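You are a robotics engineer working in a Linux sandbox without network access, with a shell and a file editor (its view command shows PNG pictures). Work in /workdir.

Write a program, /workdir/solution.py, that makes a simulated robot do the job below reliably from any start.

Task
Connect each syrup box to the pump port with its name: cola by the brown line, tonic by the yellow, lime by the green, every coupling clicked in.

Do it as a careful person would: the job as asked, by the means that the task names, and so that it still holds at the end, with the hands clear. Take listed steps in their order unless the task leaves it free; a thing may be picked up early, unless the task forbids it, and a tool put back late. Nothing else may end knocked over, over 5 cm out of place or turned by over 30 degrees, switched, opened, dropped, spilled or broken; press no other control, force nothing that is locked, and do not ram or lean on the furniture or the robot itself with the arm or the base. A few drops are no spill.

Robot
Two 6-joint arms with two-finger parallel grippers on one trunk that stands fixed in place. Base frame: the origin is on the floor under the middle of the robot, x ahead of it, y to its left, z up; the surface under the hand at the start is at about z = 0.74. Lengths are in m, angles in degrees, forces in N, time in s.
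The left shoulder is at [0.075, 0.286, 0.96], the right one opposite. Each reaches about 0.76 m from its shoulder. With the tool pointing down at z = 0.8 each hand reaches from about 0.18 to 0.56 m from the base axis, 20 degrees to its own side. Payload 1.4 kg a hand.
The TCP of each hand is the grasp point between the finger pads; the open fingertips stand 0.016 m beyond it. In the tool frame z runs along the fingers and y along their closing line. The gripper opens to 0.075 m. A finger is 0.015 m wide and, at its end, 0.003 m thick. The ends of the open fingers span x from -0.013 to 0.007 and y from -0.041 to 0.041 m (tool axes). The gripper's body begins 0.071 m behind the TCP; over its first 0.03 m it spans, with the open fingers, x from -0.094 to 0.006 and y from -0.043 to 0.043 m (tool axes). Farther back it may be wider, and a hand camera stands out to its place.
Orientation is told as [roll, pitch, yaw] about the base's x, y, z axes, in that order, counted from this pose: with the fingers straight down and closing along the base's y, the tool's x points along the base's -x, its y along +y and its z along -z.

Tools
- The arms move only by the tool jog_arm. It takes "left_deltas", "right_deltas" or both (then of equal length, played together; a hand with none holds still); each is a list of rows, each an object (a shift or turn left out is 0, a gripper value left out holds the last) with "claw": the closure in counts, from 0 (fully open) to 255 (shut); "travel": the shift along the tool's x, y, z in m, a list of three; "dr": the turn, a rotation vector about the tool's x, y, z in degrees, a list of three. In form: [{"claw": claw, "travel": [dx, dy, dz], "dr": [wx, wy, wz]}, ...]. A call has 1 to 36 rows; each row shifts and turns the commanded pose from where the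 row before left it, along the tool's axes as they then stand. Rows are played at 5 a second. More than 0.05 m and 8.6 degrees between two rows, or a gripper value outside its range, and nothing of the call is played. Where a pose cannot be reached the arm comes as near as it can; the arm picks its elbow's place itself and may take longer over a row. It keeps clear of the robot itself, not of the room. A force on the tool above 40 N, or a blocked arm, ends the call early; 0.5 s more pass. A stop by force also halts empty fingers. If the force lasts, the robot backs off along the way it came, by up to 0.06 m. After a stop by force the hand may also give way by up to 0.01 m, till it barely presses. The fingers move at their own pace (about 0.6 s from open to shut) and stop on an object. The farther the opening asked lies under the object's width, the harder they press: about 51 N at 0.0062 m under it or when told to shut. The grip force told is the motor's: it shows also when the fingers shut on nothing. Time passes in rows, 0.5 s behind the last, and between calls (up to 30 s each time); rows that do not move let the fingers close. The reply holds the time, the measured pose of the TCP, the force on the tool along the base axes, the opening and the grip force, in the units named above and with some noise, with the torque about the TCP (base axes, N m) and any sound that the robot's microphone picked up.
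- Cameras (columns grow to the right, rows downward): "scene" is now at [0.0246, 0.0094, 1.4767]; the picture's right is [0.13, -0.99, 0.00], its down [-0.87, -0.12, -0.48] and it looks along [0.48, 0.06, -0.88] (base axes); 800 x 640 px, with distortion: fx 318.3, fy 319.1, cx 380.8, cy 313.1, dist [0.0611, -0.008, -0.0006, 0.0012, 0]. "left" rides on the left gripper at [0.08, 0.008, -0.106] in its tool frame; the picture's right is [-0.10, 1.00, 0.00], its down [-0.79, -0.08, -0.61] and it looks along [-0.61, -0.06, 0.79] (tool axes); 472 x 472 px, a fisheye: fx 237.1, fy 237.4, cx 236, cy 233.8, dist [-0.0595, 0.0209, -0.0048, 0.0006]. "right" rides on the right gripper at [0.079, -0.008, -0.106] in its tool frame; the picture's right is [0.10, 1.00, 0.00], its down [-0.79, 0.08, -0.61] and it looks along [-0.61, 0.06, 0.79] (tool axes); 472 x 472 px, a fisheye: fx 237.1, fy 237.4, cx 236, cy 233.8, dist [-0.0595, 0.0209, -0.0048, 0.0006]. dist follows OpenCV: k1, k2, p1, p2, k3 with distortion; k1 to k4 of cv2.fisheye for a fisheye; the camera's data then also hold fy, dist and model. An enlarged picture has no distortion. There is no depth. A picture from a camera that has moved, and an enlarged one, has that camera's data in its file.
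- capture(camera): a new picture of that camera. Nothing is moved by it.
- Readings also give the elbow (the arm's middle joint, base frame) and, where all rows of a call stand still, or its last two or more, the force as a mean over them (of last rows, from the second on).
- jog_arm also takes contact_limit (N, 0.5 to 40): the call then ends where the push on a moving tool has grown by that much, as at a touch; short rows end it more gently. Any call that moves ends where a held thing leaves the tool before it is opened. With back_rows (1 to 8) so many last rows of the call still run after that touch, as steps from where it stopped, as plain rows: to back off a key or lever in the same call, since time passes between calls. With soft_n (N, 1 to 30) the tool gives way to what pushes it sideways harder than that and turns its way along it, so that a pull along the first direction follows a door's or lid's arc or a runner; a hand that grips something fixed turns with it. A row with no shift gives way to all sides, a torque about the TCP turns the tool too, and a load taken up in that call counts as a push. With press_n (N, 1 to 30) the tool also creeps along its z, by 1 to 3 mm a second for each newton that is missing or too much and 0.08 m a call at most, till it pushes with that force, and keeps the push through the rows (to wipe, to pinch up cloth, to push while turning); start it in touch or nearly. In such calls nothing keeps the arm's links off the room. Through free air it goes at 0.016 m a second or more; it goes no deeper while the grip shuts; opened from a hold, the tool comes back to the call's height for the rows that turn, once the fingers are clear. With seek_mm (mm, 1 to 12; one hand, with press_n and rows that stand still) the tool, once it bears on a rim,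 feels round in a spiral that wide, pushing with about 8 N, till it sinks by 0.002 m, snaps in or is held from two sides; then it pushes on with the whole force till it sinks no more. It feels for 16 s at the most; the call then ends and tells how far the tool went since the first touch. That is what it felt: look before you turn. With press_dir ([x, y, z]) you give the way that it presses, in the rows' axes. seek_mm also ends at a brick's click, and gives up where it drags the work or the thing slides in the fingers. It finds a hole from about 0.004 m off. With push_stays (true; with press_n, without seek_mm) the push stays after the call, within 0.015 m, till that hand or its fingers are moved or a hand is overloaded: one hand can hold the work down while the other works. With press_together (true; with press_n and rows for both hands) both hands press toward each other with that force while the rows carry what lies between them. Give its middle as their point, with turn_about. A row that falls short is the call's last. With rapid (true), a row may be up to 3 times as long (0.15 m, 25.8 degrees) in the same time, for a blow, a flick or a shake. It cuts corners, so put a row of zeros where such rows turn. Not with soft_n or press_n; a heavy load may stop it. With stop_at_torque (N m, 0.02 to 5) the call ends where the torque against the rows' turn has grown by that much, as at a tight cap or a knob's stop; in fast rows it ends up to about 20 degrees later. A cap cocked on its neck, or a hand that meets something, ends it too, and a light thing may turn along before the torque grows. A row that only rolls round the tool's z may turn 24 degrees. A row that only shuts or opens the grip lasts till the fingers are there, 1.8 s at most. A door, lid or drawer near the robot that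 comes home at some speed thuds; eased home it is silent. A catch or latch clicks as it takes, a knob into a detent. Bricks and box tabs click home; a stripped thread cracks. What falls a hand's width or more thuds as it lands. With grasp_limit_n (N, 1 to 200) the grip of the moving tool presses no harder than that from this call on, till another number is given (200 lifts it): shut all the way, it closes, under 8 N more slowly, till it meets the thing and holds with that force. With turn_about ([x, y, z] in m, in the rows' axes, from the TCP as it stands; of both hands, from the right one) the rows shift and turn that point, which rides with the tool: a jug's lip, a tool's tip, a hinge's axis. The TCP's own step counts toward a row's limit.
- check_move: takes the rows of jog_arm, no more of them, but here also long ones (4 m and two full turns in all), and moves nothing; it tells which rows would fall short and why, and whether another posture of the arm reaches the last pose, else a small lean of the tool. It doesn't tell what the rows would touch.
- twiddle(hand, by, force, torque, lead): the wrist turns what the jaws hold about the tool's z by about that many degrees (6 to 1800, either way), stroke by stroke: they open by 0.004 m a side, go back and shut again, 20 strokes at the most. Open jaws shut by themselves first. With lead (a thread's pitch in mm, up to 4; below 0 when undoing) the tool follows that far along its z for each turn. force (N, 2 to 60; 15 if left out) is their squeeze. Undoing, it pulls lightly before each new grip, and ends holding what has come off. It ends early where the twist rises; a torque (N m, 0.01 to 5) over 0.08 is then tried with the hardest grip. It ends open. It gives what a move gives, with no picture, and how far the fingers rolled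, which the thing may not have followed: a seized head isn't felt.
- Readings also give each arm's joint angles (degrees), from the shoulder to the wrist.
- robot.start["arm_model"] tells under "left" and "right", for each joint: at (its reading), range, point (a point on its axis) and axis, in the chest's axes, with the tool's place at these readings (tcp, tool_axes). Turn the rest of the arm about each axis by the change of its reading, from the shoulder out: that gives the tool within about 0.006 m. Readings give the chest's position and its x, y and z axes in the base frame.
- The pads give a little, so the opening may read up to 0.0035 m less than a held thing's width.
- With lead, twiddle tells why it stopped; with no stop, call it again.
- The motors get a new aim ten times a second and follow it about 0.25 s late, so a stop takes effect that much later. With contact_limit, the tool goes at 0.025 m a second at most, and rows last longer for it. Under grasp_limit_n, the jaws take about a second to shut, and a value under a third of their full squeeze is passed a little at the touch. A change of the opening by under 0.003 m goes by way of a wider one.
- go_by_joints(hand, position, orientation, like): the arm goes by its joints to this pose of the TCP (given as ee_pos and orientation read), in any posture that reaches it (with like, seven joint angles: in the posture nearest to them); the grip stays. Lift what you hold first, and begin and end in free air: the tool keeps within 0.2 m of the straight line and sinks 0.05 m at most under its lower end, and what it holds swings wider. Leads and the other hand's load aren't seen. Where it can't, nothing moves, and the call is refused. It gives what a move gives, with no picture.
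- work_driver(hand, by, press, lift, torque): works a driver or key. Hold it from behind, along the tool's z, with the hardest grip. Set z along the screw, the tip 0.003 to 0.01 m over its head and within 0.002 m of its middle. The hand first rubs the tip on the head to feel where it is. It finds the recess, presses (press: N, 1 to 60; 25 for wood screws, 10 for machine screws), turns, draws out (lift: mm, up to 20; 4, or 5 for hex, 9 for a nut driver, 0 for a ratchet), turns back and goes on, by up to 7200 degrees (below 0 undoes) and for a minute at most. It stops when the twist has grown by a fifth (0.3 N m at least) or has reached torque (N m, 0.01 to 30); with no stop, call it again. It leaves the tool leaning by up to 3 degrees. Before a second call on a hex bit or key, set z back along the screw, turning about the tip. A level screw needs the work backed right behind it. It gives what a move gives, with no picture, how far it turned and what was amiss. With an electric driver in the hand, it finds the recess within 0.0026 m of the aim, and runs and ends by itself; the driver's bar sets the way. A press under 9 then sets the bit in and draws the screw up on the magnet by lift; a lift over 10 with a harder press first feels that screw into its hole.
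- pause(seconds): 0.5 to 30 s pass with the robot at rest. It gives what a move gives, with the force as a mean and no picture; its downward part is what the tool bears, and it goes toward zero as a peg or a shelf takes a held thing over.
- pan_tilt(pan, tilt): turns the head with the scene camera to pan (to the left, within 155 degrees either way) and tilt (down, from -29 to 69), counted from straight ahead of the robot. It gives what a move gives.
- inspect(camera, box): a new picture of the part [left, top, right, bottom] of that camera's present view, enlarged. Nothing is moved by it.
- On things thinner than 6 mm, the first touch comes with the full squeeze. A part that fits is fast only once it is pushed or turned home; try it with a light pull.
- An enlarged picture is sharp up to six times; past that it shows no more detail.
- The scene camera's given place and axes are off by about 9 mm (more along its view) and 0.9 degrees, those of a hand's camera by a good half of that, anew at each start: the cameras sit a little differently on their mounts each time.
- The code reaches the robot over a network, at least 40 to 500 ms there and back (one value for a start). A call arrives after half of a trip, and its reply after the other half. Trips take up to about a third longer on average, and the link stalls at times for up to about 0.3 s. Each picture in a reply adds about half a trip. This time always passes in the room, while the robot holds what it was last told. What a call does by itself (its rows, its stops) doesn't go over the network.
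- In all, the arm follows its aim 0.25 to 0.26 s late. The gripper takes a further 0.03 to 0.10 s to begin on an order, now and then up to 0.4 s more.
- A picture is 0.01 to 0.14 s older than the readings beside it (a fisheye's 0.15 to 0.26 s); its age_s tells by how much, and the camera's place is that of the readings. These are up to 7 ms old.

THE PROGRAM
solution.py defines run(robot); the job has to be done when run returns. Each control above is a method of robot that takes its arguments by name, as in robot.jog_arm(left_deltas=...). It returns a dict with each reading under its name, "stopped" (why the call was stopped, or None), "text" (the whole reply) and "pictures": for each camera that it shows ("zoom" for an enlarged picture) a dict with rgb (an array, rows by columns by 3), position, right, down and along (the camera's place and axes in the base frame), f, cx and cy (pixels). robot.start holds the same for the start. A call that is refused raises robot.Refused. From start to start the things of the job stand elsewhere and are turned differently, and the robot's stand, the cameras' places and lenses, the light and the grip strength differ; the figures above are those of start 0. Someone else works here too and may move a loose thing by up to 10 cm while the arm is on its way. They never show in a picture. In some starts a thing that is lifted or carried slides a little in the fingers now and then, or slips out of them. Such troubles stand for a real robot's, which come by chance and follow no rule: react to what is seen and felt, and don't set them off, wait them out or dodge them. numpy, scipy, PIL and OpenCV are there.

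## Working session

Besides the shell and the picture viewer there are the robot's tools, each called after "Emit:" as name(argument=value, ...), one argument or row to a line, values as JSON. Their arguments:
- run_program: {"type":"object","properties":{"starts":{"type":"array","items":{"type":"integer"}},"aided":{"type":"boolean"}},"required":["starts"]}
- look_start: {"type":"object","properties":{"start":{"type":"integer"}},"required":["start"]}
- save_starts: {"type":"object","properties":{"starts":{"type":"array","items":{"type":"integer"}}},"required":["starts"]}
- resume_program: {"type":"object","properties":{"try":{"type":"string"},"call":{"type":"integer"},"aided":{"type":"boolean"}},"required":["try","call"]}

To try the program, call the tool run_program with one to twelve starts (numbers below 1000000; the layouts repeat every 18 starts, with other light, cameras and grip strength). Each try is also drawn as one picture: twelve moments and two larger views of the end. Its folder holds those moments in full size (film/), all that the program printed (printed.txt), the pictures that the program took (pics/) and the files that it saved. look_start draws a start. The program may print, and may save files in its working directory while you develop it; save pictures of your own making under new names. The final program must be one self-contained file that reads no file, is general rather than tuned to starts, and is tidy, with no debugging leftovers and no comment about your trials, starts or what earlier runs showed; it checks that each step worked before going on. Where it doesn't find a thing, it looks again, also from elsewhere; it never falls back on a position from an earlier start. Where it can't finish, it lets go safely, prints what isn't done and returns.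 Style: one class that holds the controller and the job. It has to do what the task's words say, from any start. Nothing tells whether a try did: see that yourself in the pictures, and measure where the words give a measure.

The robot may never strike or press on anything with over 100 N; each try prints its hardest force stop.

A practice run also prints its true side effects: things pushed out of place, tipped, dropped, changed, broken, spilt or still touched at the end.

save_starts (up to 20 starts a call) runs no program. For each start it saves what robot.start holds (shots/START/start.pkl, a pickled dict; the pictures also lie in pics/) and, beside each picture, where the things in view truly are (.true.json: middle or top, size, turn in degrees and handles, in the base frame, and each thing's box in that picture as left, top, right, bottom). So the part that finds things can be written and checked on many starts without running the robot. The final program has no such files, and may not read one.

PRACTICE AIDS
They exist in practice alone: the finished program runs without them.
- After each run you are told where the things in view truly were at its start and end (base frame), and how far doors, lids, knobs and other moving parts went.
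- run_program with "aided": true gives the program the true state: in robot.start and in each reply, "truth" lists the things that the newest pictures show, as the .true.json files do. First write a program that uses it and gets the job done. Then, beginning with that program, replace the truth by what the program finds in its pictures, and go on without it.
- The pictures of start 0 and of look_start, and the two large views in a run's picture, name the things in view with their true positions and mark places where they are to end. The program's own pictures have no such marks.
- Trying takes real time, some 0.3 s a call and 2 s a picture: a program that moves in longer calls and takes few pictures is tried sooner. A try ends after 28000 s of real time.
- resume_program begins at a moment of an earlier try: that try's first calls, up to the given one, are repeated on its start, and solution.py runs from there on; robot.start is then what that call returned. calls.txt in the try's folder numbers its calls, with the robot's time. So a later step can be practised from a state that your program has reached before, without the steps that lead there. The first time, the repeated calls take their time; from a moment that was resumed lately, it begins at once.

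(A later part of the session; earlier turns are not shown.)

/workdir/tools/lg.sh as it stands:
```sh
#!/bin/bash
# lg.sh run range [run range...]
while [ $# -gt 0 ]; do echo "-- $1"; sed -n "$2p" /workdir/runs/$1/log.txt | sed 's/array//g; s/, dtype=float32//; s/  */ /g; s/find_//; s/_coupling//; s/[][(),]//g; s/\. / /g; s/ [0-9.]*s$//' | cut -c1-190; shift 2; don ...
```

View /workdir/v/a.png

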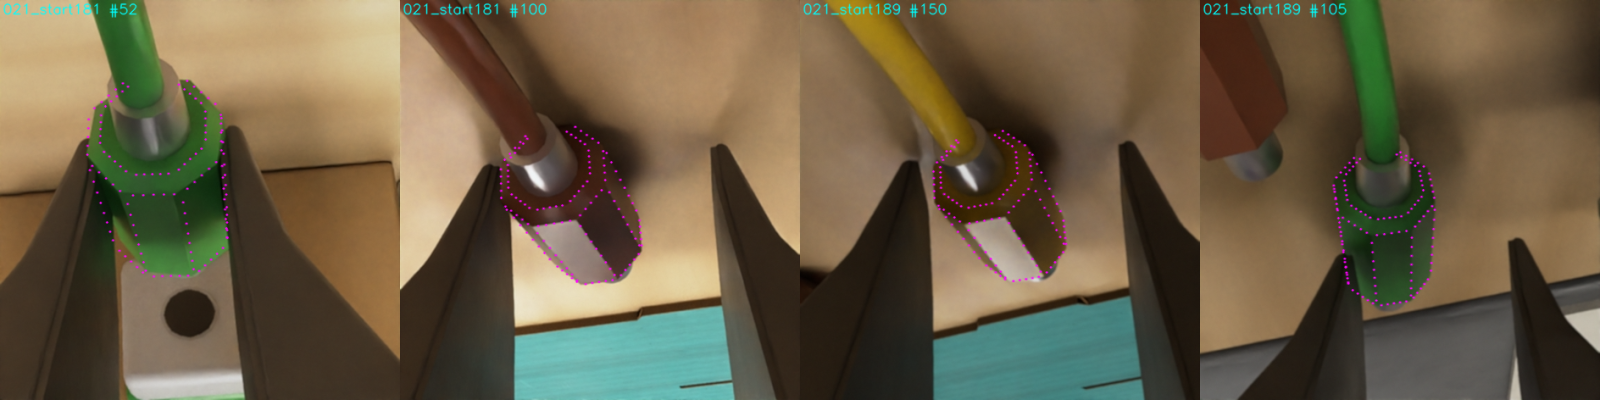

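```bash
cd /workdir; grep -n "bear 8" runs/021_start{189,196}/log.txt | sed 's/  */ /g' | awk -F'[][]' '{split($2,a," "); if (a[3]>8) print $1,$2}'; tools/lg.sh 021_start196 48,75 | cut -c1-130
```

```text
runs/021_start196/log.txt:79: bear 8 tip  14.9 6.6 18.5
runs/021_start196/log.txt:102: bear 8 tip  18.2 -1.2 12.9
-- 021_start196
 #21 lying 0.008 -1.2 -2.3 0.6 0.3 0.5 0  0.59 0.83
 reach err  0.2 -2.1 1  miss  0.2 0 0.2 -0.5 -0.2 0  lag  0.1 0.2 -0.1 -0.2 0 -0.3 t 80.7
 #22 lying 0.008 -0.3 -3.2 1  -0.2 0.1 0.2 0.64 0.85
 reach err  3.8 -2 2.2 miss  0.2 0.1 0.2 0.3 -0.6 0.2 lag  0.2 0.2 0 -0 -0.3 -0.3 t 82.7
 #23 lying 0.008  0.3 1  1.4 0.2 0.1 -0.1 0.66 0.84
 reach err  1.8 -1.7 -0.1 miss  0.1 -0.1 -0 0.3 -0.4 0.2 lag  0.2 0.2 0 0.1 -0.5 -0.2 t 84.5
 #24 lying 0.008  0.1 -1.2 -0.4 -0.3 -0  -0.1 0.65 0.81
 grip 0.0164 49.5
 reach err -1.6 5.5 -0.5 miss -0.4 0.1 -0.4 0.9 0.6 0.1 lag -0 0.2 -0.2 0.6 -0.2 -0.2 t 90.8
 #25 station -7.4 21.6 9.5 1.8 -3.8 0  0.59 0.74
 reach err -5.4 -4.7 -8.6 miss  0 -0.8 -0 -1.2 0.2 0.3 lag -0 -0.2 -0.2 -0 -0.1 -0.2 t 93.6
 #26 held 0.004 -0.8 1.2 1.1 1.7 0  -0.1 0.62 0.65
 corner -6.4 -1.4 -6.9
 #27 hole  3.2 -4.3 -13.5 0.32 0.16
 reach err  1.3 0.4 -1.8 miss  0.1 -0.4 0.2 0.3 0.1 0.3 lag  0 -0.4 -0.1 -0 -0.1 0  t 95.4
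 #28 held 0.004 -1.2 -1.9 -0.9 -0.8 0.4 -1.5 0.65 0.79
 corner -5.1 0.5 -6 
 #29 hole -4.2 -3.2 3.2 0.73 0.91
 reach err -2.9 0.6 0.6 miss -0.2 0.2 -0.1 -0.5 0.2 -0.1 lag  0 -0.4 -0.1 -0 -0.1 0  t 98.1
 bear 8 tip  5.9 -2.5 2.2 -0.3 -0.1 -0.1 F -7 0 -1.
 bear 26 tip  5.1 -2.4 1  -0.8 0.6 0.4 F -8 -2 1.
 bear 0 tip  2.3 0.8 -3.4 -0.3 0.6 0.6 F  2 2 -0.
 bear -3 tip -11.3 0.7 -8.1 -0.9 1.7 0.9 F  2 2 -1.
 reach err -0.3 0.8 1.4 miss -0 0.2 0 -0.1 0.1 -0.2 lag  0 -0.4 -0.1 -0 -0.1 0  t 107.2
 reach err -3.1 0.6 -2.6 miss -0.3 0.4 -1.4 0.8 -0.1 -0.3 lag -0.1 -0.1 -0.8 0.4 -0.1 0  t 109.1
 #30 station -1.8 0.7 0.6 0.4 -0.3 0  0.61 0.81
 reach err -0 0.5 0.4 miss -0.1 -0.5 1.1 -1.2 -0.2 -0.3 lag -0.2 -0.4 -0.2 -0.2 -0.1 -0.1 t 112.2
 #31 held 0.004  1.2 1.6 0.6 0.1 -0.2 0.6 0.68 0.79
```

```bash
cd /workdir && ls && cp -r src src_021 && cp solution.py solution_021.py && wc -l src/* && cat src/d_job.py
```

```text
build.sh
pics
runs
shots
solution.py
solution_013.py
src
src_013
start0
tools
v
  173 src/a_geom.py
  377 src/b_vis.py
  149 src/c_scene.py
  500 src/d_job.py
   58 src/e_dev.py
   79 src/exp1.py
  106 src/exp2.py
   11 src/exp3.py
   22 src/r1.py
   23 src/r2.py
 1498 total


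# ---------------------------------------------------------------- the job

class Setback(Exception):
    """A step did not work, so the coupling has to be tried afresh."""


class LineFitter:
    """Controls the arms and connects the lines, one coupling at a time."""

    HEAD_POSES = ((5, 60), (-20, 64), (30, 64), (5, 45))
    PARKING = {"left": (0.27, 0.46, 0.99), "right": (0.27, -0.42, 0.99)}
    READY = {"left": (0.31, 0.2, 0.9), "right": (0.31, -0.2, 0.9)}
    CARRY_HEIGHT = 0.87
    TRIES_PER_ROUND = (4, 3, 3)

    def __init__(self, robot):
        self.robot, self.reply = robot, robot.start
        self.arms = {hand: self.describe_arm(hand) for hand in HANDS}
        self.arm = self.arms["left"]
        self.head, self.head_picture = None, None
        self.ports, self.plugged = {}, set()
        self.overview, self.lines, self.tried = None, {}, []
        # The coupling at work: where it lay, its pose in the hand, its port as that hand sees it, whether it clicked.
        self.lying, self.held, self.port, self.snapped = None, None, None, False

    def describe_arm(self, hand):
        start = self.robot.start
        tool = pose(start[hand + "_ee_pos"], turn(*start[hand + "_orientation"]) @ FINGERS_DOWN)
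        chain, lens = arm_chain(start, hand), start["pictures"][hand]
        seed = solve_joints(chain, tool_pose(self.READY[hand], 20), np.radians(start[hand + "_joint angles"])[JOINTS])
        return SimpleNamespace(hand=hand, chain=chain, seed=seed, aim=tool, lens=lens, lags=np.radians(FRICTION_LAGS),
                               mount=inverse(tool) @ camera_pose(lens), mount_error=None, shift=np.zeros(3))

    def ask(self, control, **arguments):
        try:
            return getattr(self.robot, control)(**arguments)
        except self.robot.Refused as refusal:
            raise Setback(f"{control} was refused: {refusal}") from refusal

    # ------------------------------------------------------------ moving the arm at work

    def tool(self):
        return pose(self.reply[self.arm.hand + "_ee_pos"], turn(*self.reply[self.arm.hand + "_orientation"]) @ FINGERS_DOWN)

    def width(self):
        return self.reply[self.arm.hand + "_width"]

    def joints(self, goal):
        joints = solve_joints(self.arm.chain, goal, self.arm.seed)
        if joints is None:
            raise Setback("a pose was out of reach")
        return joints

    def command(self, joints):
        """The tool's pose at joint angles, kept inside their ranges."""
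        low, high = self.arm.chain.limits.T
        return forward(self.arm.chain, np.clip(joints, low + 0.035, high - 0.035))[0]

    def play(self, poses, width=None, step=0.04, rest=1):
        """Commands the poses in turn, and the opening if one is given."""
        arm, path = self.arm, [self.arm.aim]
        for start, goal in itertools.pairwise([arm.aim, *poses]):
            way = offset(start, goal)
            count = int(np.ceil(max(np.linalg.norm(way[:3]) / step, np.degrees(np.linalg.norm(way[3:])) / 7.5, 1)))
            path += [self.command(self.joints(nudged(start, way * (k + 1) / count))) for k in range(count)]
        path += rest * path[-1:]
        for first in range(0, len(path) - 1, 36):
            part = path[first:first + 37]
            rows = rows_along(part)
            if width is not None:
                rows[0]["claw"] = int(round(255 * (1 - width / FULL_OPENING)))
            self.reply = self.ask("jog_arm", **{arm.hand + "_deltas": rows})
            arm.aim, self.snapped = part[-1], self.snapped or "snap" in self.reply["text"]
            if self.reply["stopped"] or "out of reach" in self.reply["text"]:
                arm.aim = self.tool()
                raise Setback(self.reply["stopped"] or "a pose was out of reach")

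    def lag(self, change):
        """How far each joint's command has to lead it, for a change of its angle."""
        backward, onward = self.arm.lags
        return (backward + onward + np.clip(change / np.radians(0.3), -1, 1) * (onward - backward)) / 2

    def reach(self, goal, via=(), width=None, step=0.012, in_free_air=True):
        """Brings the tool itself to goal, allowing for the joints' friction and sag, and learns these anew."""
        before, wanted = self.joints(via[-1] if via else self.tool()), self.joints(goal)
        self.play([*via, self.command(wanted + self.lag(wanted - before))], width, step)
        if in_free_air:
            after, usual = self.joints(self.tool()), np.radians(FRICTION_LAGS)
            lead, moved = self.joints(self.arm.aim) - after, np.abs(after - before) > np.radians(2.5 if via else 0.8)
            surprise = lead - np.where(moved, self.lag(after - before), np.clip(lead, *self.arm.lags))
            onward = np.where(moved, after > before, surprise > 0)
            lags = self.arm.lags + np.clip(surprise, -0.025, 0.025) * np.where([~onward, onward], 0.7, 0.35)
            self.arm.lags = np.clip(lags, usual - 0.03, usual + 0.03)

    def park(self):
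        """Lifts the hand clear and takes it out of the head camera's way."""
        tool, parking = self.tool(), tool_pose(self.PARKING[self.arm.hand])
        if tool[2, 3] < 0.89:
            with contextlib.suppress(Setback):
                self.play([pose([min(0.0, 0.4 - tool[0, 3]) / 2, 0, 0.92 - tool[2, 3]]) @ self.arm.aim], rest=0)
        like = np.insert(np.degrees(self.joints(parking)), 2, 0).tolist()
        try:
            self.reply = self.ask("go_by_joints", hand=self.arm.hand, position=parking[:3, 3].tolist(), orientation=[0, 0, 0], like=like)
            self.arm.aim = self.tool() if self.reply["stopped"] else parking
        except Setback:
            with contextlib.suppress(Setback):
                self.play([parking])

    # ------------------------------------------------------------ looking

    def look_down(self, head, x_range, y_range):
        """An enlarged picture of a part of the table, taken with the head at a pan and tilt."""
        if head != self.head:
            self.reply = self.ask("pan_tilt", pan=head[0], tilt=head[1])
            self.head, self.head_picture = head, self.ask("capture", camera="scene")["pictures"]["scene"]
        picture = self.head_picture
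        corners = apply(inverse(camera_pose(picture)), list(itertools.product(x_range, y_range, (TABLE, TABLE + 0.06))))
        pixels = np.clip(project(picture, corners), 0, picture["rgb"].shape[1::-1])
        return self.ask("inspect", camera="scene", box=[int(v) for v in (*pixels.min(axis=0), *pixels.max(axis=0))])["pictures"]["zoom"]

    def look_ahead(self, point, half_size):
        """An enlarged picture from the hand around a point of the tool's frame, and the camera's pose."""
        column, row = project(self.arm.lens, apply(inverse(self.arm.mount), point))[0]
        box = np.clip([column - half_size, row - half_size, column + half_size, row + half_size], 0, self.arm.lens["rgb"].shape[0])
        picture = self.ask("inspect", camera=self.arm.hand, box=[int(v) for v in box])["pictures"]["zoom"]
        tool, error = self.tool(), np.eye(4) if self.arm.mount_error is None else self.arm.mount_error
        return picture, tool @ inverse(error) @ inverse(tool) @ camera_pose(picture)

    def calibrate(self):
        """Learns from the open fingers where the hand's camera truly sits."""
        self.play([tool_pose(self.READY[self.arm.hand])], 0.06, rest=2)
        picture, camera = self.look_ahead(FINGER_CORNER, 90)
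        expected = inverse(camera) @ self.tool()
        seen, score, found = find_fingers(picture, expected, self.width())
        if score > 0.45 and found > 0.4:
            self.arm.mount_error = inverse(expected) @ seen

    def note_port(self, key, port):
        """Notes where a port now stands. The pump's other ports go with it."""
        if key[0] == "pump" and key in self.ports:
            motion = port @ inverse(self.ports[key])
            self.ports.update({other: motion @ place for other, place in self.ports.items() if other[0] == "pump"})
        self.ports[key] = port

    def survey(self, wanted):
        """Finds the free ports and reads their names, from one place after another till the wanted ones show."""
        free = set()
        for head in self.HEAD_POSES:
            found = [port for y_range in ((-0.05, 0.48), (-0.36, 0.14)) for port in find_ports(self.look_down(head, (0.42, 0.68), y_range))]
            seen = {(kind, name): port for fit, kind, name, port in sorted(found, key=lambda port: port[0]) if fit > 0.7}
            for kind in BODIES:
                row = [key for key in seen if key[0] == kind and key not in self.plugged]
                if len(row) > (1 if kind == "pump" else 2):
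                    ports = lined_up([seen[key] for key in row])
                else:
                    ports = [pose(seen[key][:3, 3], self.ports.get(key, seen[key])[:3, :3]) for key in row]
                for key, port in zip(row, ports):
                    self.note_port(key, port)
            free |= set(seen)
            if free >= set(wanted):
                break
        return free

    def solids(self):
        return [solid for key, port in self.ports.items() for solid in port_solids(key[0], port, key in self.plugged)]

    def partner(self, key):
        return next(kind for kind in BODIES if kind != key[0]), key[1]

    def look_over(self, head):
        self.overview = self.look_down(head, (0.17, 0.66), (-0.45, 0.55))
        self.lines = line_images(self.overview, self.solids())

    def loose_ends(self, name, least):
        """The poses of the couplings of a line that the last look over the table showed in front of the ports."""
        limit = max(port[0, 3] for port in self.ports.values()) + 0.04
        return [end for score, end in find_couplings(self.overview, self.lines[LINES[name]]) if score > least and end[0, 3] < limit]

    def loose_end(self, key):
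        """The pose of the coupling on the table that belongs in a port."""
        port, partner = self.ports[key], self.ports[self.partner(key)]
        wanted = 1 if self.partner(key) in self.plugged else 2

        def detour(coupling):
            return np.linalg.norm((coupling - port)[:2, 3]) - np.linalg.norm((coupling - partner)[:2, 3])

        for head, least in zip(self.HEAD_POSES, (0.6, 0.55, 0.45, 0.35)):
            self.look_over(head)
            ends = self.loose_ends(key[1], least)[:wanted]
            if len(ends) == wanted or ends and detour(ends[0]) < 0:
                return min(ends, key=detour)
        raise Setback("the coupling was not to be seen")

    # ------------------------------------------------------------ taking up and laying down

    def margin(self, arm, goal, rise=0.0):
        """By how many degrees all joints stay inside their ranges at a pose of the tool, and so much above it."""
        margins = []
        for height in {0.0, rise}:
            joints = solve_joints(arm.chain, pose([0, 0, height]) @ goal, arm.seed)
            if joints is None:
                return -180
            margins += [joints - arm.chain.limits[:, 0], arm.chain.limits[:, 1] - joints]
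        return np.degrees(np.min(margins))

    def clutter(self, points, colours=LINES.values()):
        """The share of the points at which a line lies."""
        return np.max([values_at(self.overview, self.lines[colour], points) for colour in colours], axis=0).mean()

    def passable(self, arm, tool):
        """Whether an arm gets down to a pose, with some room to spare, without meeting the robot itself."""
        path = [arm.aim] + [pose([-0.012, 0, height]) @ tool for height in (0.12, 0.06, 0)]
        return "short by" not in self.ask("check_move", **{arm.hand + "_deltas": rows_along(path)})["text"]

    def likeness(self, tool):
        """How much a pose of the tool is like those at which the fingers failed to take a coupling."""
        steps = [offset(tool, other) for other in self.tried]
        return sum(max(0.0, 1 - np.linalg.norm(step[3:]) / 0.35) for step in steps if np.linalg.norm(step[:3]) < 0.025)

    def choose_grip(self, coupling, port):
        """The arm and grip to take a coupling with; its plugs tells whether it will do for the port."""
        solids, choices = self.solids(), []
        for style in itertools.product((30, 22, 15, 0), (0, 8, -8, 15, -15), SKEWS, (0, 180), (0.008, 0.004)):
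            grip = make_grip(style[0], style[1], style[2] + style[3], style[4])
            grip.room = room_for_hand(coupling @ grip.tool, grip.width, solids)
            if grip.room > 0:
                cost = grip.cost + 20 * (not grip.plugs) + 20 * self.clutter(apply(coupling, grip.swept)) \
                    + 200 * max(0.008 - grip.room, 0) + 4 * self.likeness(coupling @ grip.tool)
                choices += [(cost + 5 * abs(port[1, 3] - self.READY[hand][1]), hand, grip) for hand in HANDS]
        for _, hand, grip in sorted(choices, key=lambda choice: choice[0]):
            arm, tool, seated = self.arms[hand], coupling @ grip.tool, port @ pose([-BODY_LENGTH / 2, 0, 0]) @ inverse(grip.held)
            if self.margin(arm, tool, 0.125) > 6 and (not grip.plugs or self.margin(arm, seated, 0.03) > 12) and self.passable(arm, tool):
                return arm, grip
        raise Setback("the coupling lay out of reach")

    def locate(self, colour, coupling, window):
        """Sees from the hand where exactly a coupling lies."""
        picture, camera = self.look_ahead(apply(inverse(self.tool()), coupling[:3, 3]), 50 + 600 * window)
        seen, score, found = find_lying_coupling(picture, colour, inverse(camera) @ coupling, window)
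        if score < 0.33 or found < 0.35:
            raise Setback("the coupling was not where it had been seen")
        return camera @ seen

    def pick(self, colour, coupling, grip):
        """Takes a coupling from the table, looking at it again and again on the way down."""
        if self.arm.mount_error is None:
            self.calibrate()
        self.arm.lags = np.radians(FRICTION_LAGS)
        above = pose([-0.02 * (grip.room < 0.03), 0, 0.1]) @ coupling @ grip.tool
        self.reach(above, [pose([0, 0, 0.045]) @ above], grip.width, step=0.04)
        seen = self.locate(colour, coupling, 0.04)
        self.arm.shift = np.clip((seen - coupling)[:3, 3], -0.02, 0.02)
        self.tried.append(coupling @ grip.tool)
        for height in (0.055, 0.022, 0, 0, 0):
            self.reach(pose([0, 0, height]) @ seen @ grip.tool)
            seen = self.locate(colour, seen, 0.008)
            miss = apply(inverse(seen) @ self.tool(), FINGER_CORNER) - apply(grip.tool, FINGER_CORNER)
            if (np.abs(miss) < [0.0025, 0.003, 0.0015]).all():
                break
        else:
            if (np.abs(miss) > [0.005, 0.006, 0.004]).any():
                raise Setback("the fingers did not get round the coupling")
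        self.lying, self.held, self.port = seen, grip.held @ pose(-miss * [1, 0, 1]), None
        self.play([], 0, rest=6)
        self.check_grip()
        self.tried.pop()

    def check_grip(self):
        if not 0.0145 < self.width() < 0.0185:
            raise Setback("the fingers did not hold the coupling squarely")

    def lift(self):
        """The poses that raise the held coupling, first drawing it out from under whatever is over it."""
        coupling = self.tool() @ self.held
        over = apply(pose(-self.arm.shift) @ coupling, list(itertools.product((0, 0.016, NOSE_TIP), (-0.009, 0.009), (0.02, 0.04))))
        back = -0.025 * coupling[:3, 0] * [1, 1, 0] * (clearance(over, self.solids()) < 0.008)
        rise = self.CARRY_HEIGHT - coupling[2, 3]
        return [pose(back + [0, 0, height]) @ self.arm.aim for height in (min(rise, 0.008), rise)]

    def lay(self, coupling):
        """Puts the held coupling down at a pose."""
        tool = coupling @ inverse(self.held)
        via = self.lift() + [pose([0, 0, self.CARRY_HEIGHT - coupling[2, 3]]) @ tool]
        self.reach(pose([0, 0, 0.001]) @ tool, via, step=0.025, in_free_air=False)
        self.let_go()

    def let_go(self):
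        self.held = None
        with contextlib.suppress(Setback):
            self.play([], max(self.width(), BODY_WIDTH) + 0.012, rest=3)
            self.play([pose([0, 0, 0.04]) @ self.arm.aim @ pose([0, 0, -0.02])], step=0.02, rest=0)

    def better_place(self, key):
        """A free place, in reach, at which the held coupling would point more nearly at its port."""
        port, solids = self.ports[key], self.solids()
        side = np.sign(self.ports[self.partner(key)][1, 3] - port[1, 3])
        away = (90 - side * (heading(self.lying) - heading(port))) % 360 - 90
        others = [colour for name, colour in LINES.items() if name != key[1]]
        outline = np.array(list(itertools.product(np.arange(-0.03, 0.031, 0.005), np.arange(-0.02, 0.021, 0.005), [0])))
        target, places = apply(port, [-0.13, 0, 0]), []
        for angle, x, y in itertools.product(np.linspace(np.clip(away, -45, 45), away, 5), *2 * [np.arange(-0.08, 0.081, 0.02)]):
            place = pose(self.lying[:3, 3] + [x, y, 0], turn(yaw=heading(port) - side * angle))
            unshifted = pose(-self.arm.shift) @ place
            cost = abs(angle) / 10 + 10 * np.linalg.norm((place[:3, 3] - target)[:2]) + 5 * np.hypot(x, y)
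            places.append((cost + 20 * self.clutter(apply(unshifted, outline), others), place, unshifted))
        for _, place, unshifted in sorted(places, key=lambda choice: choice[0]):
            room = min(room_for_hand(unshifted @ inverse(self.held), 0.03, solids), clearance(apply(unshifted, outline), solids))
            if room > 0.02 and self.margin(self.arm, place @ inverse(self.held), 0.125) > 3:
                return place
        return self.lying

    # ------------------------------------------------------------ plugging in

    def before(self, gap, aside=0.0, rise=0.0):
        """The tool's pose that holds the coupling's nose at a gap in front of the port."""
        return self.port @ pose([-gap - NOSE_TIP, aside, rise]) @ inverse(self.held)

    def nose(self):
        """Where the tip of the held coupling is, in the port's frame."""
        return apply(inverse(self.port) @ self.tool() @ self.held, [NOSE_TIP, 0, 0])

    def see_held(self, colour):
        """Sees how the coupling lies in the fingers. Gives the picture and the camera's pose."""
        self.check_grip()
        picture, camera = self.look_ahead(FINGER_CORNER - [0.012, 0, 0], 45)
        for window in (0.004, 0.01):
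            seen, score, found = find_held_coupling(picture, colour, inverse(camera) @ self.tool() @ self.held, window)
            if score > 0.4 and found > 0.45:
                self.held = inverse(self.tool()) @ camera @ seen
                return picture, camera
        raise Setback("the coupling was not to be seen in the fingers")

    def unhidden(self, picture, camera):
        tool = inverse(camera) @ self.tool()
        return clear_of_hand(picture, tool @ pose([0, self.held[1, 3], 0]), BODY_WIDTH, tool @ self.held)

    def see_station(self, key):
        """Finds the port from all that the hand sees of it and its neighbours. Tells whether it did."""
        spacing, row = BODIES[key[0]].spacing, {}
        for other, port in self.ports.items():
            x, y, _ = apply(inverse(self.ports[key]), port[:3, 3])
            if other[0] == key[0] and np.hypot(x, y - spacing * round(y / spacing)) < 0.012:
                row[other] = spacing * round(y / spacing)
        places, free = np.array(list(row.values())), [y for other, y in row.items() if other not in self.plugged]
        picture, camera = self.look_ahead(apply(inverse(self.tool()) @ self.port, [0, places.mean() / 2, 0]), 110)
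        seen, score, found = find_station(picture, key[0], places, free, inverse(camera) @ self.port, self.unhidden(picture, camera))
        if score < 0.38 or found < 0.45 or abs(offset(self.port, camera @ seen)[1]) > 0.038:
            return False
        self.port = camera @ seen
        return True

    def find_port(self, key):
        """Carries the coupling to its port and looks down at that from beside it."""
        via, side = self.lift(), np.sign(self.ports[self.partner(key)][1, 3] - self.ports[key][1, 3])
        for gap, aside in ((0.025, 0.035), (0.025, -0.035), (0.045, 0.05)):
            lookout = self.before(gap, side * aside, self.CARRY_HEIGHT - self.port[2, 3])
            if self.margin(self.arm, lookout) > 5:
                self.reach(lookout, via, step=0.035)
                self.check_grip()
                via = []
                if self.see_station(key):
                    return
        raise Setback("the port was not where it had been seen")

    def line_up(self, key):
        """Brings the nose close in front of the port, and sees the hole from there."""
        for gap in (0.024, 0.036, 0.024, 0.036):
            self.reach(self.before(gap, rise=-0.002), step=0.018)
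            picture, camera = self.see_held(LINES[key[1]])
            if apply(inverse(self.held), FINGER_CORNER)[0] > -0.002:
                raise Setback("the coupling had slid back in the fingers")
            seen, score, found = find_hole(picture, inverse(camera) @ self.port, 0.008, self.unhidden(picture, camera))
            if score > 0.5 and found > 0.5:
                self.port = camera @ seen
                error = offset(self.before(gap, rise=-0.002), self.tool())
                if np.linalg.norm(error[:3]) < 0.01 and np.linalg.norm(error[3:]) < np.radians(5):
                    return
        raise Setback("the hole was not to be seen")

    def bear(self, forces, step, ahead=0.0, lean=np.eye(3)):
        """Pushes the coupling along the port's axis with each of the forces in turn, by commanding poses beyond it."""
        start = self.port @ pose([self.nose()[0] + ahead, 0, 0], lean)
        joints, farther = (self.joints(start @ pose([way - NOSE_TIP, 0, 0]) @ inverse(self.held)) for way in (0, 0.01))
        tool, jacobian = forward(self.arm.chain, joints)
        lever = start[:3, 3] - tool[:3, 3]
        give = jacobian.T @ np.r_[start[:3, 0], np.cross(lever, start[:3, 0])] / STIFFNESS
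        with contextlib.suppress(Setback):
            self.play([self.command(joints + self.lag((farther - joints) * np.sign(force)) + force * give) for force in forces], step=step)
        self.check_grip()

    def push_home(self):
        """Pushes till the coupling clicks, following what slides away and leaning a little each way if need be."""
        self.bear(range(1, 9), 0.012)
        for force, pitch, yaw in ((26, 0, 0), (31, 0, 0), (31, 0, 0), (31, 0, 3), (31, 0, -3), (31, 3, 0), (31, -3, 0)):
            if self.snapped:
                break
            self.bear(force * np.array([0.4, 0.55, 0.7, 0.85, 1, 1, 0.7, 0.45, 0.2]), 0.045, 0.005, turn(0, pitch, yaw))
            depth, aside, _ = self.nose()
            if depth > NOSE_LENGTH + 0.003:
                self.port = self.port @ pose([depth - NOSE_LENGTH, aside, 0], turn(yaw=-np.degrees(aside / 0.12)))
            if depth < 0.0065:
                break

    def draw_out(self, limit):
        """Pulls at the coupling with a force that grows to a limit. Tells whether it came out."""
        for force in range(0, limit + 1, 3):
            self.bear([-force], 0.02)
            if self.nose()[0] < -0.001:
                self.reach(self.before(0.025), in_free_air=False)
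                return True
        self.bear([0], 0.03)
        return False

    def plug(self, key):
        """Pushes the held coupling into its port till it clicks and withstands a pull."""
        self.port = pose(self.arm.shift) @ self.ports[key]
        for rise in (0, -0.003, 0.003):
            self.find_port(key)
            self.line_up(key)
            self.snapped, stood = False, self.port
            self.reach(self.before(-0.005, rise=rise), step=0.008, in_free_air=False)
            self.push_home()
            self.note_port(key, self.ports[key] @ inverse(stood) @ self.port)
            if not self.draw_out(6 if self.snapped else 15):
                if not self.snapped:
                    raise Setback("the coupling stuck")
                self.plugged.add(key)
                return self.let_go()
        raise Setback("the coupling did not click in")

    # ------------------------------------------------------------ the whole job

    def attempt(self, key):
        self.survey([key])
        coupling = self.loose_end(key)
        self.arm, grip = self.choose_grip(coupling, self.ports[key])
        self.pick(LINES[key[1]], coupling, grip)
        if grip.plugs:
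            self.plug(key)
        else:
            self.lay(self.better_place(key))

    def clear_away(self):
        """Puts down what the hand still holds and parks it."""
        with contextlib.suppress(Setback):
            if self.held is not None and self.width() > 0.005 and (self.tool() @ self.held)[2, 3] > self.lying[2, 3] + 0.015:
                if self.port is None or (np.abs(self.nose() - [0.02, 0, 0]) > [0.025, 0.015, 0.015]).any() or self.draw_out(15):
                    self.lay(self.lying)
        if self.held is not None:
            self.let_go()
        self.park()

    def connect(self, key, tries):
        for _ in range(tries):
            try:
                self.attempt(key)
            except Setback as setback:
                print(f"{key[1]} {key[0]}: {setback}")
            self.clear_away()
            if key in self.plugged:
                return

    def order(self):
        """The free ports, from where the boxes and the pump meet outward, so that no line comes to bar a free port."""
        def rank(key):
            middle = np.mean([port[1, 3] for (kind, _), port in self.ports.items() if kind != key[0]])
            return sum(abs(port[1, 3] - middle) < abs(self.ports[key][1, 3] - middle) for (kind, _), port in self.ports.items() if kind == key[0])

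        keys = [key for key in self.ports if key not in self.plugged and self.partner(key) in self.ports]
        return sorted(keys, key=lambda key: (rank(key) > 1, key[0] == "box", rank(key)))

    def check_work(self):
        """Counts a port as open again where its hole shows and its line has a loose end too many."""
        for key in self.plugged & self.survey(set(PORTS) - set(self.ports)):
            self.look_over(self.HEAD_POSES[0])
            if len(self.loose_ends(key[1], 0.6)) > (self.partner(key) not in self.plugged):
                self.plugged.remove(key)

    def run(self):
        for self.arm in self.arms.values():
            with contextlib.suppress(Setback):
                self.play([tool_pose(self.PARKING[self.arm.hand])], rest=0)
        try:
            self.survey(PORTS)
            for tries in self.TRIES_PER_ROUND:
                for key in self.order():
                    self.connect(key, tries)
                self.check_work()
                if self.plugged == set(PORTS):
                    return print("All three lines are connected and every coupling has clicked in.")
        except Setback as setback:
            print(setback)
        for kind, name in sorted(set(PORTS) - self.plugged):
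            print(f"Not done: the {LINES[name]} line is not connected to the {name} {kind} port.")


def run(robot):
    LineFitter(robot).run()
```

```bash
cd /workdir && cat src/a_geom.py src/e_dev.py build.sh
```

```text
"""Connects the three syrup boxes to the pump ports of the same name."""
import contextlib
import itertools
from types import SimpleNamespace

import cv2
import numpy as np
from scipy import ndimage
from scipy.spatial.transform import Rotation

HANDS = ("left", "right")
LINES = {"LIME": "green", "COLA": "brown", "TONIC": "yellow"}
TABLE = 0.74
# The logarithms of red over green and of green over blue that wood usually has.
WOOD_HUES = (0.16, 0.29)

# The coupling, in its own frame: x toward the nose, z up, origin in the middle of the eight-sided body.
BODY_LENGTH, BODY_WIDTH, NOSE_LENGTH = 0.032, 0.018, 0.014
REAR_BEVEL, FRONT_BEVEL = 0.002, 0.001
NOSE_TIP = BODY_LENGTH / 2 + NOSE_LENGTH
# A port, in its own frame: x into the hole, z up, origin in the hole's mouth.
HOLE_HEIGHT, HOLE_RADIUS, BLOCK_WIDTH, BLOCK_DEPTH = 0.042, 0.005, 0.026, 0.022
BODY_DEPTH = 0.14
# What stands behind a port: its half width and top, the spacing of its kind, how far back the name lies on it,
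# the name's sizes in mm, and the height and half length of the level edges on its front.
BODIES = {"box": SimpleNamespace(half_width=0.0475, top=0.050, spacing=0.105, label=0.056,
                                 letters=((62, 19), (72, 19), (77, 19)),
                                 level_edges=((-0.0415, 0.0475), (0.0205, 0.0475), (0.048, 0.0475))),
          "pump": SimpleNamespace(half_width=0.042, top=0.038, spacing=0.079, label=0.045,
                                  letters=((55, 14), (55, 17)),
                                  level_edges=((-0.040, 0.040), (0.0185, 0.026), (0.033, 0.026)))}
PORTS = tuple(itertools.product(BODIES, LINES))

FINGER_CORNER = np.array([0.007, 0.0, 0.016])
# Cuts across a finger, in the tool's frame: z, the x of its front edge, its thickness.
FINGER_CUTS = ((0.016, -0.004, 0.0023), (-0.014, -0.036, 0.0068), (-0.05, -0.06, 0.024), (-0.065, -0.06, 0.024))
JOINTS = [0, 1, 3, 4, 5, 6]
STIFFNESS = np.array([80.0, 80.0, 80.0, 10.0, 10.0, 10.0])
FRICTION_LAGS = ((-0.4, -1.25, -0.95, -0.8, -0.65, -0.63), (0.3, 1.05, 0.6, 0.8, 0.75, 0.63))
FULL_OPENING = 0.075
SKEWS = (0, 8, -8, 16, -16, 24, -24)
FINGERS_DOWN = np.diag([-1.0, 1.0, -1.0])


# ---------------------------------------------------------------- poses and kinematics

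def pose(position=(0, 0, 0), rotation=np.eye(3)):
    result = np.eye(4)
    result[:3, :3], result[:3, 3] = rotation, position
    return result


def turn(roll=0.0, pitch=0.0, yaw=0.0):
    return Rotation.from_euler("xyz", [roll, pitch, yaw], degrees=True).as_matrix()


def rodrigues(vector):
    return cv2.Rodrigues(np.asarray(vector, float))[0]


def rotvec(rotation):
    return Rotation.from_matrix(rotation).as_rotvec()


def inverse(frame):
    return pose(-frame[:3, :3].T @ frame[:3, 3], frame[:3, :3].T)


def apply(frame, points):
    return np.asarray(points, float) @ frame[:3, :3].T + frame[:3, 3]


def nudged(frame, step):
    """The frame shifted by step[:3] and turned by step[3:], both in its own axes."""
    return frame @ pose(step[:3], rodrigues(step[3:]))


def offset(frame, other):
    """The step that takes frame to other."""
    between = inverse(frame) @ other
    return np.r_[between[:3, 3], rotvec(between[:3, :3])]


def heading(frame):
    return np.degrees(np.arctan2(frame[1, 0], frame[0, 0]))


def tool_pose(position, tilt=0.0, yaw=0.0):
    """Fingers down, then leant forward by tilt, then turned by yaw."""
    return pose(position, turn(0, -tilt, yaw) @ FINGERS_DOWN)


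def rows_along(path):
    """The rows of a jog that lead from the first pose of a path through the others."""
    steps = [offset(start, goal) for start, goal in itertools.pairwise(path)]
    return [{"travel": step[:3].tolist(), "dr": np.degrees(step[3:]).tolist()} for step in steps]


def arm_chain(start, hand):
    model = start["arm_model"][hand]
    chest = pose(start["chest position"], np.transpose(start["chest axes"]))
    axes = np.array(model["axis"])[JOINTS] @ chest[:3, :3].T
    tool = Rotation.from_matrix(chest[:3, :3] @ np.transpose(model["tool_axes"])).as_matrix()
    return SimpleNamespace(rest=np.radians(model["at"])[JOINTS], limits=np.radians(model["range"])[JOINTS],
                           points=apply(chest, model["point"])[JOINTS], tool=pose(apply(chest, model["tcp"]), tool),
                           axes=axes / np.linalg.norm(axes, axis=1, keepdims=True))


def forward(chain, joints):
    """The tool's pose and Jacobian."""
    frame, axes, points = np.eye(4), [], []
    for axis, point, angle in zip(chain.axes, chain.points, joints - chain.rest):
        axes.append(frame[:3, :3] @ axis)
        points.append(apply(frame, point))
        rotation = rodrigues(axis * angle)
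        frame = frame @ pose(point - rotation @ point, rotation)
    frame = frame @ chain.tool
    return frame, np.hstack([np.cross(axes, frame[:3, 3] - np.array(points)), axes]).T


def solve_joints(chain, goal, joints):
    """The joint angles near the given ones that put the tool at goal, or None."""
    weights = np.array([1, 1, 1, 0.2, 0.2, 0.2])
    for _ in range(60):
        frame, jacobian = forward(chain, joints)
        error = weights * np.r_[goal[:3, 3] - frame[:3, 3], rotvec(goal[:3, :3] @ frame[:3, :3].T)]
        if np.abs(error).max() < 1e-5:
            return joints
        jacobian = jacobian * weights[:, None]
        step = np.linalg.solve(jacobian.T @ jacobian + 1e-5 * np.eye(6), jacobian.T @ error)
        joints = joints + step * min(1.0, 0.4 / np.abs(step).max())
    return None


# ---------------------------------------------------------------- cameras

def camera_pose(picture):
    axes = np.transpose([picture["right"], picture["down"], picture["along"]])
    return pose(picture["position"], Rotation.from_matrix(axes).as_matrix())


def project(picture, points):
    """Pixels of points given in the camera's frame."""
    points = np.reshape(points, (-1, 3))
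    focal = np.array([picture["f"], picture.get("fy", picture["f"])])
    k = picture.get("dist")
    if picture.get("model") == "fisheye":
        radius = np.maximum(np.hypot(points[:, 0], points[:, 1]), 1e-9)
        angle = np.arctan2(radius, points[:, 2])
        plane = points[:, :2] * (angle * np.polyval([*k[::-1], 1], angle ** 2) / radius)[:, None]
    else:
        plane = points[:, :2] / np.maximum(points[:, 2:], 1e-3)
        if k is not None:
            x, y = np.clip(plane, -2, 2).T
            square = x * x + y * y
            radial = np.polyval([k[4], k[1], k[0], 1], square)
            plane = np.c_[x * radial + 2 * k[2] * x * y + k[3] * (square + 2 * x * x),
                          y * radial + 2 * k[3] * x * y + k[2] * (square + 2 * y * y)]
    return plane * focal + [picture["cx"], picture["cy"]]


def rays(picture, pixels):
    """Lines of sight, in the camera's frame, through pixels of an enlarged picture."""
    plane = (np.reshape(pixels, (-1, 2)) - [picture["cx"], picture["cy"]]) / picture["f"]
    return np.c_[plane, np.ones(len(plane))]


def on_level(picture, pixels, height):
    """Where the lines of sight through pixels of an enlarged picture meet a level plane."""
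    camera = camera_pose(picture)
    lines = rays(picture, pixels) @ camera[:3, :3].T
    return camera[:3, 3] + lines * (height - camera[2, 3]) / lines[:, 2:]



# ---- development logging
import pickle, time, traceback
np.set_printoptions(precision=3, suppress=True, linewidth=200)
LOG = open('log.txt', 'w'); REC = []; CUR = [None]
def log(*a): print(*a, file=LOG, flush=True)
def mm(v): return (np.asarray(v) * [1e3, 1e3, 1e3, 57.3, 57.3, 57.3][:len(v)]).round(1)
def ang(f): return Rotation.from_matrix(f[:3, :3]).as_euler('xyz', degrees=True).round(1)
def packed(a):
    if isinstance(a, dict) and 'rgb' in a: return {**a, 'rgb': cv2.imencode('.png', a['rgb'])[1], 'packed': True}
    return a
def wrap_vision(name, show, keep=lambda a: a):
    f = globals()[name]
    def g(*a):
        t0 = time.process_time(); r = f(*a); m = CUR[0]
        REC.append(dict(fn=name, args=[packed(x) for x in keep(a)], out=r, t=m.reply['t'], key=getattr(m, 'key', None), tool=m.tool(), width=m.width(), held=m.held, hand=m.arm.hand))
        log(f'  #{len(REC)-1} {name}', show(a, r), '%.1fs' % (time.process_time() - t0)); return r
    globals()[name] = g
wrap_vision('find_fingers', lambda a, r: (mm(offset(a[1], r[0])), np.round(r[1:], 2)))
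wrap_vision('find_lying_coupling', lambda a, r: (a[3], mm(offset(a[2], r[0])), np.round(r[1:], 2)))
wrap_vision('find_held_coupling', lambda a, r: (a[3], mm(offset(a[2], r[0])), np.round(r[1:], 2)))
wrap_vision('find_hole', lambda a, r: (mm(offset(a[1], r[0])[:3]), np.round(r[1:], 2)))
wrap_vision('find_station', lambda a, r: (mm(offset(a[4], r[0])), np.round(r[1:], 2)))
wrap_vision('find_ports', lambda a, r: [(k[0] + n[0], round(float(f), 2), p[:2, 3].round(3).tolist()) for f, k, n, p in r if f > .55])
wrap_vision('find_couplings', lambda a, r: [(round(float(s), 2), p[:2, 3].round(3).tolist(), int(heading(p))) for s, p in r[:3]], lambda a: a[:1])
class Dev(LineFitter):
    def play(self, poses, width=None, step=0.04, rest=1):
        try: return super().play(poses, width, step, rest)
        finally:
            extra = [l for l in self.reply['text'].split('\n') if not l.startswith(('left_', 'right_', 't:', 'chest', 'head', 'stops so')) and 'joints allow' not in l]
            if extra: log('   !', self.reply['t'], extra)
            if width == 0: log('  grip', self.width(), self.reply[self.arm.hand + '_finger_force'])
    def reach(self, goal, *a, **k):
        q0 = self.joints(self.tool()); super().reach(goal, *a, **k); q = self.joints(self.tool())
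        log('    reach err', mm((self.tool() - goal)[:3, 3]), 'miss', np.degrees(self.joints(goal) - q).round(1), 'lag', np.degrees(self.arm.lags.mean(0) - np.radians(FRICTION_LAGS).mean(0)).round(1), 't', self.reply['t'])
    def bear(self, forces, *a):
        try: super().bear(forces, *a)
        finally:
            c = inverse(self.port) @ self.tool() @ self.held
            log('    bear', round(float(max(forces, key=abs))), 'tip', mm(apply(c, [NOSE_TIP, 0, 0])), ang(c), 'F', np.round(self.reply[self.arm.hand + '_wrist_force']))
    def see_held(self, colour):
        r = super().see_held(colour); log('    corner', mm(apply(inverse(self.held), FINGER_CORNER))); return r
    def choose_grip(self, coupling, port):
        t0 = time.process_time(); arm, g = super().choose_grip(coupling, port)
        log('  grip choice', arm.hand, 'rpy', ang(g.tool @ pose(rotation=FINGERS_DOWN)), 'w %.3f' % g.width, g.plugs, 'room %.0f' % (1e3 * g.room), 'clutter %.2f' % self.clutter(apply(coupling, g.swept)), 'margin %.0f' % self.margin(arm, coupling @ g.tool), '%.1fs' % (time.process_time() - t0)); return arm, g
    def attempt(self, key):
        self.key = key; log('==', key, 't', self.reply['t']); self.count = getattr(self, 'count', 0) + 1
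        if self.count > 16: raise RuntimeError('too many attempts')
        try: super().attempt(key)
        except Setback as e: log('  SETBACK', e, 't', self.reply['t']); raise
        if key in self.plugged: log('  SNAP')
    def lay(self, c): log('  lay', c[:3, 3], heading(c)); super().lay(c)
def run(robot):
    m = CUR[0] = Dev(robot)
    try: m.run()
    except Exception: log(traceback.format_exc()); print(traceback.format_exc()[-600:])
    finally: pickle.dump(REC, open('rec.pkl', 'wb')); print('attempts', getattr(m, 'count', 0), 'plugged', len(m.plugged), 't', m.reply['t'])
#!/bin/sh
cd /workdir; cat src/a_geom.py > solution.py; printf '\n\n' >> solution.py; cat src/b_vis.py src/c_scene.py src/d_job.py >> solution.py
[ "$1" = final ] || cat src/e_dev.py >> solution.py
python3 -m py_compile solution.py; rm -rf __pycache__
```

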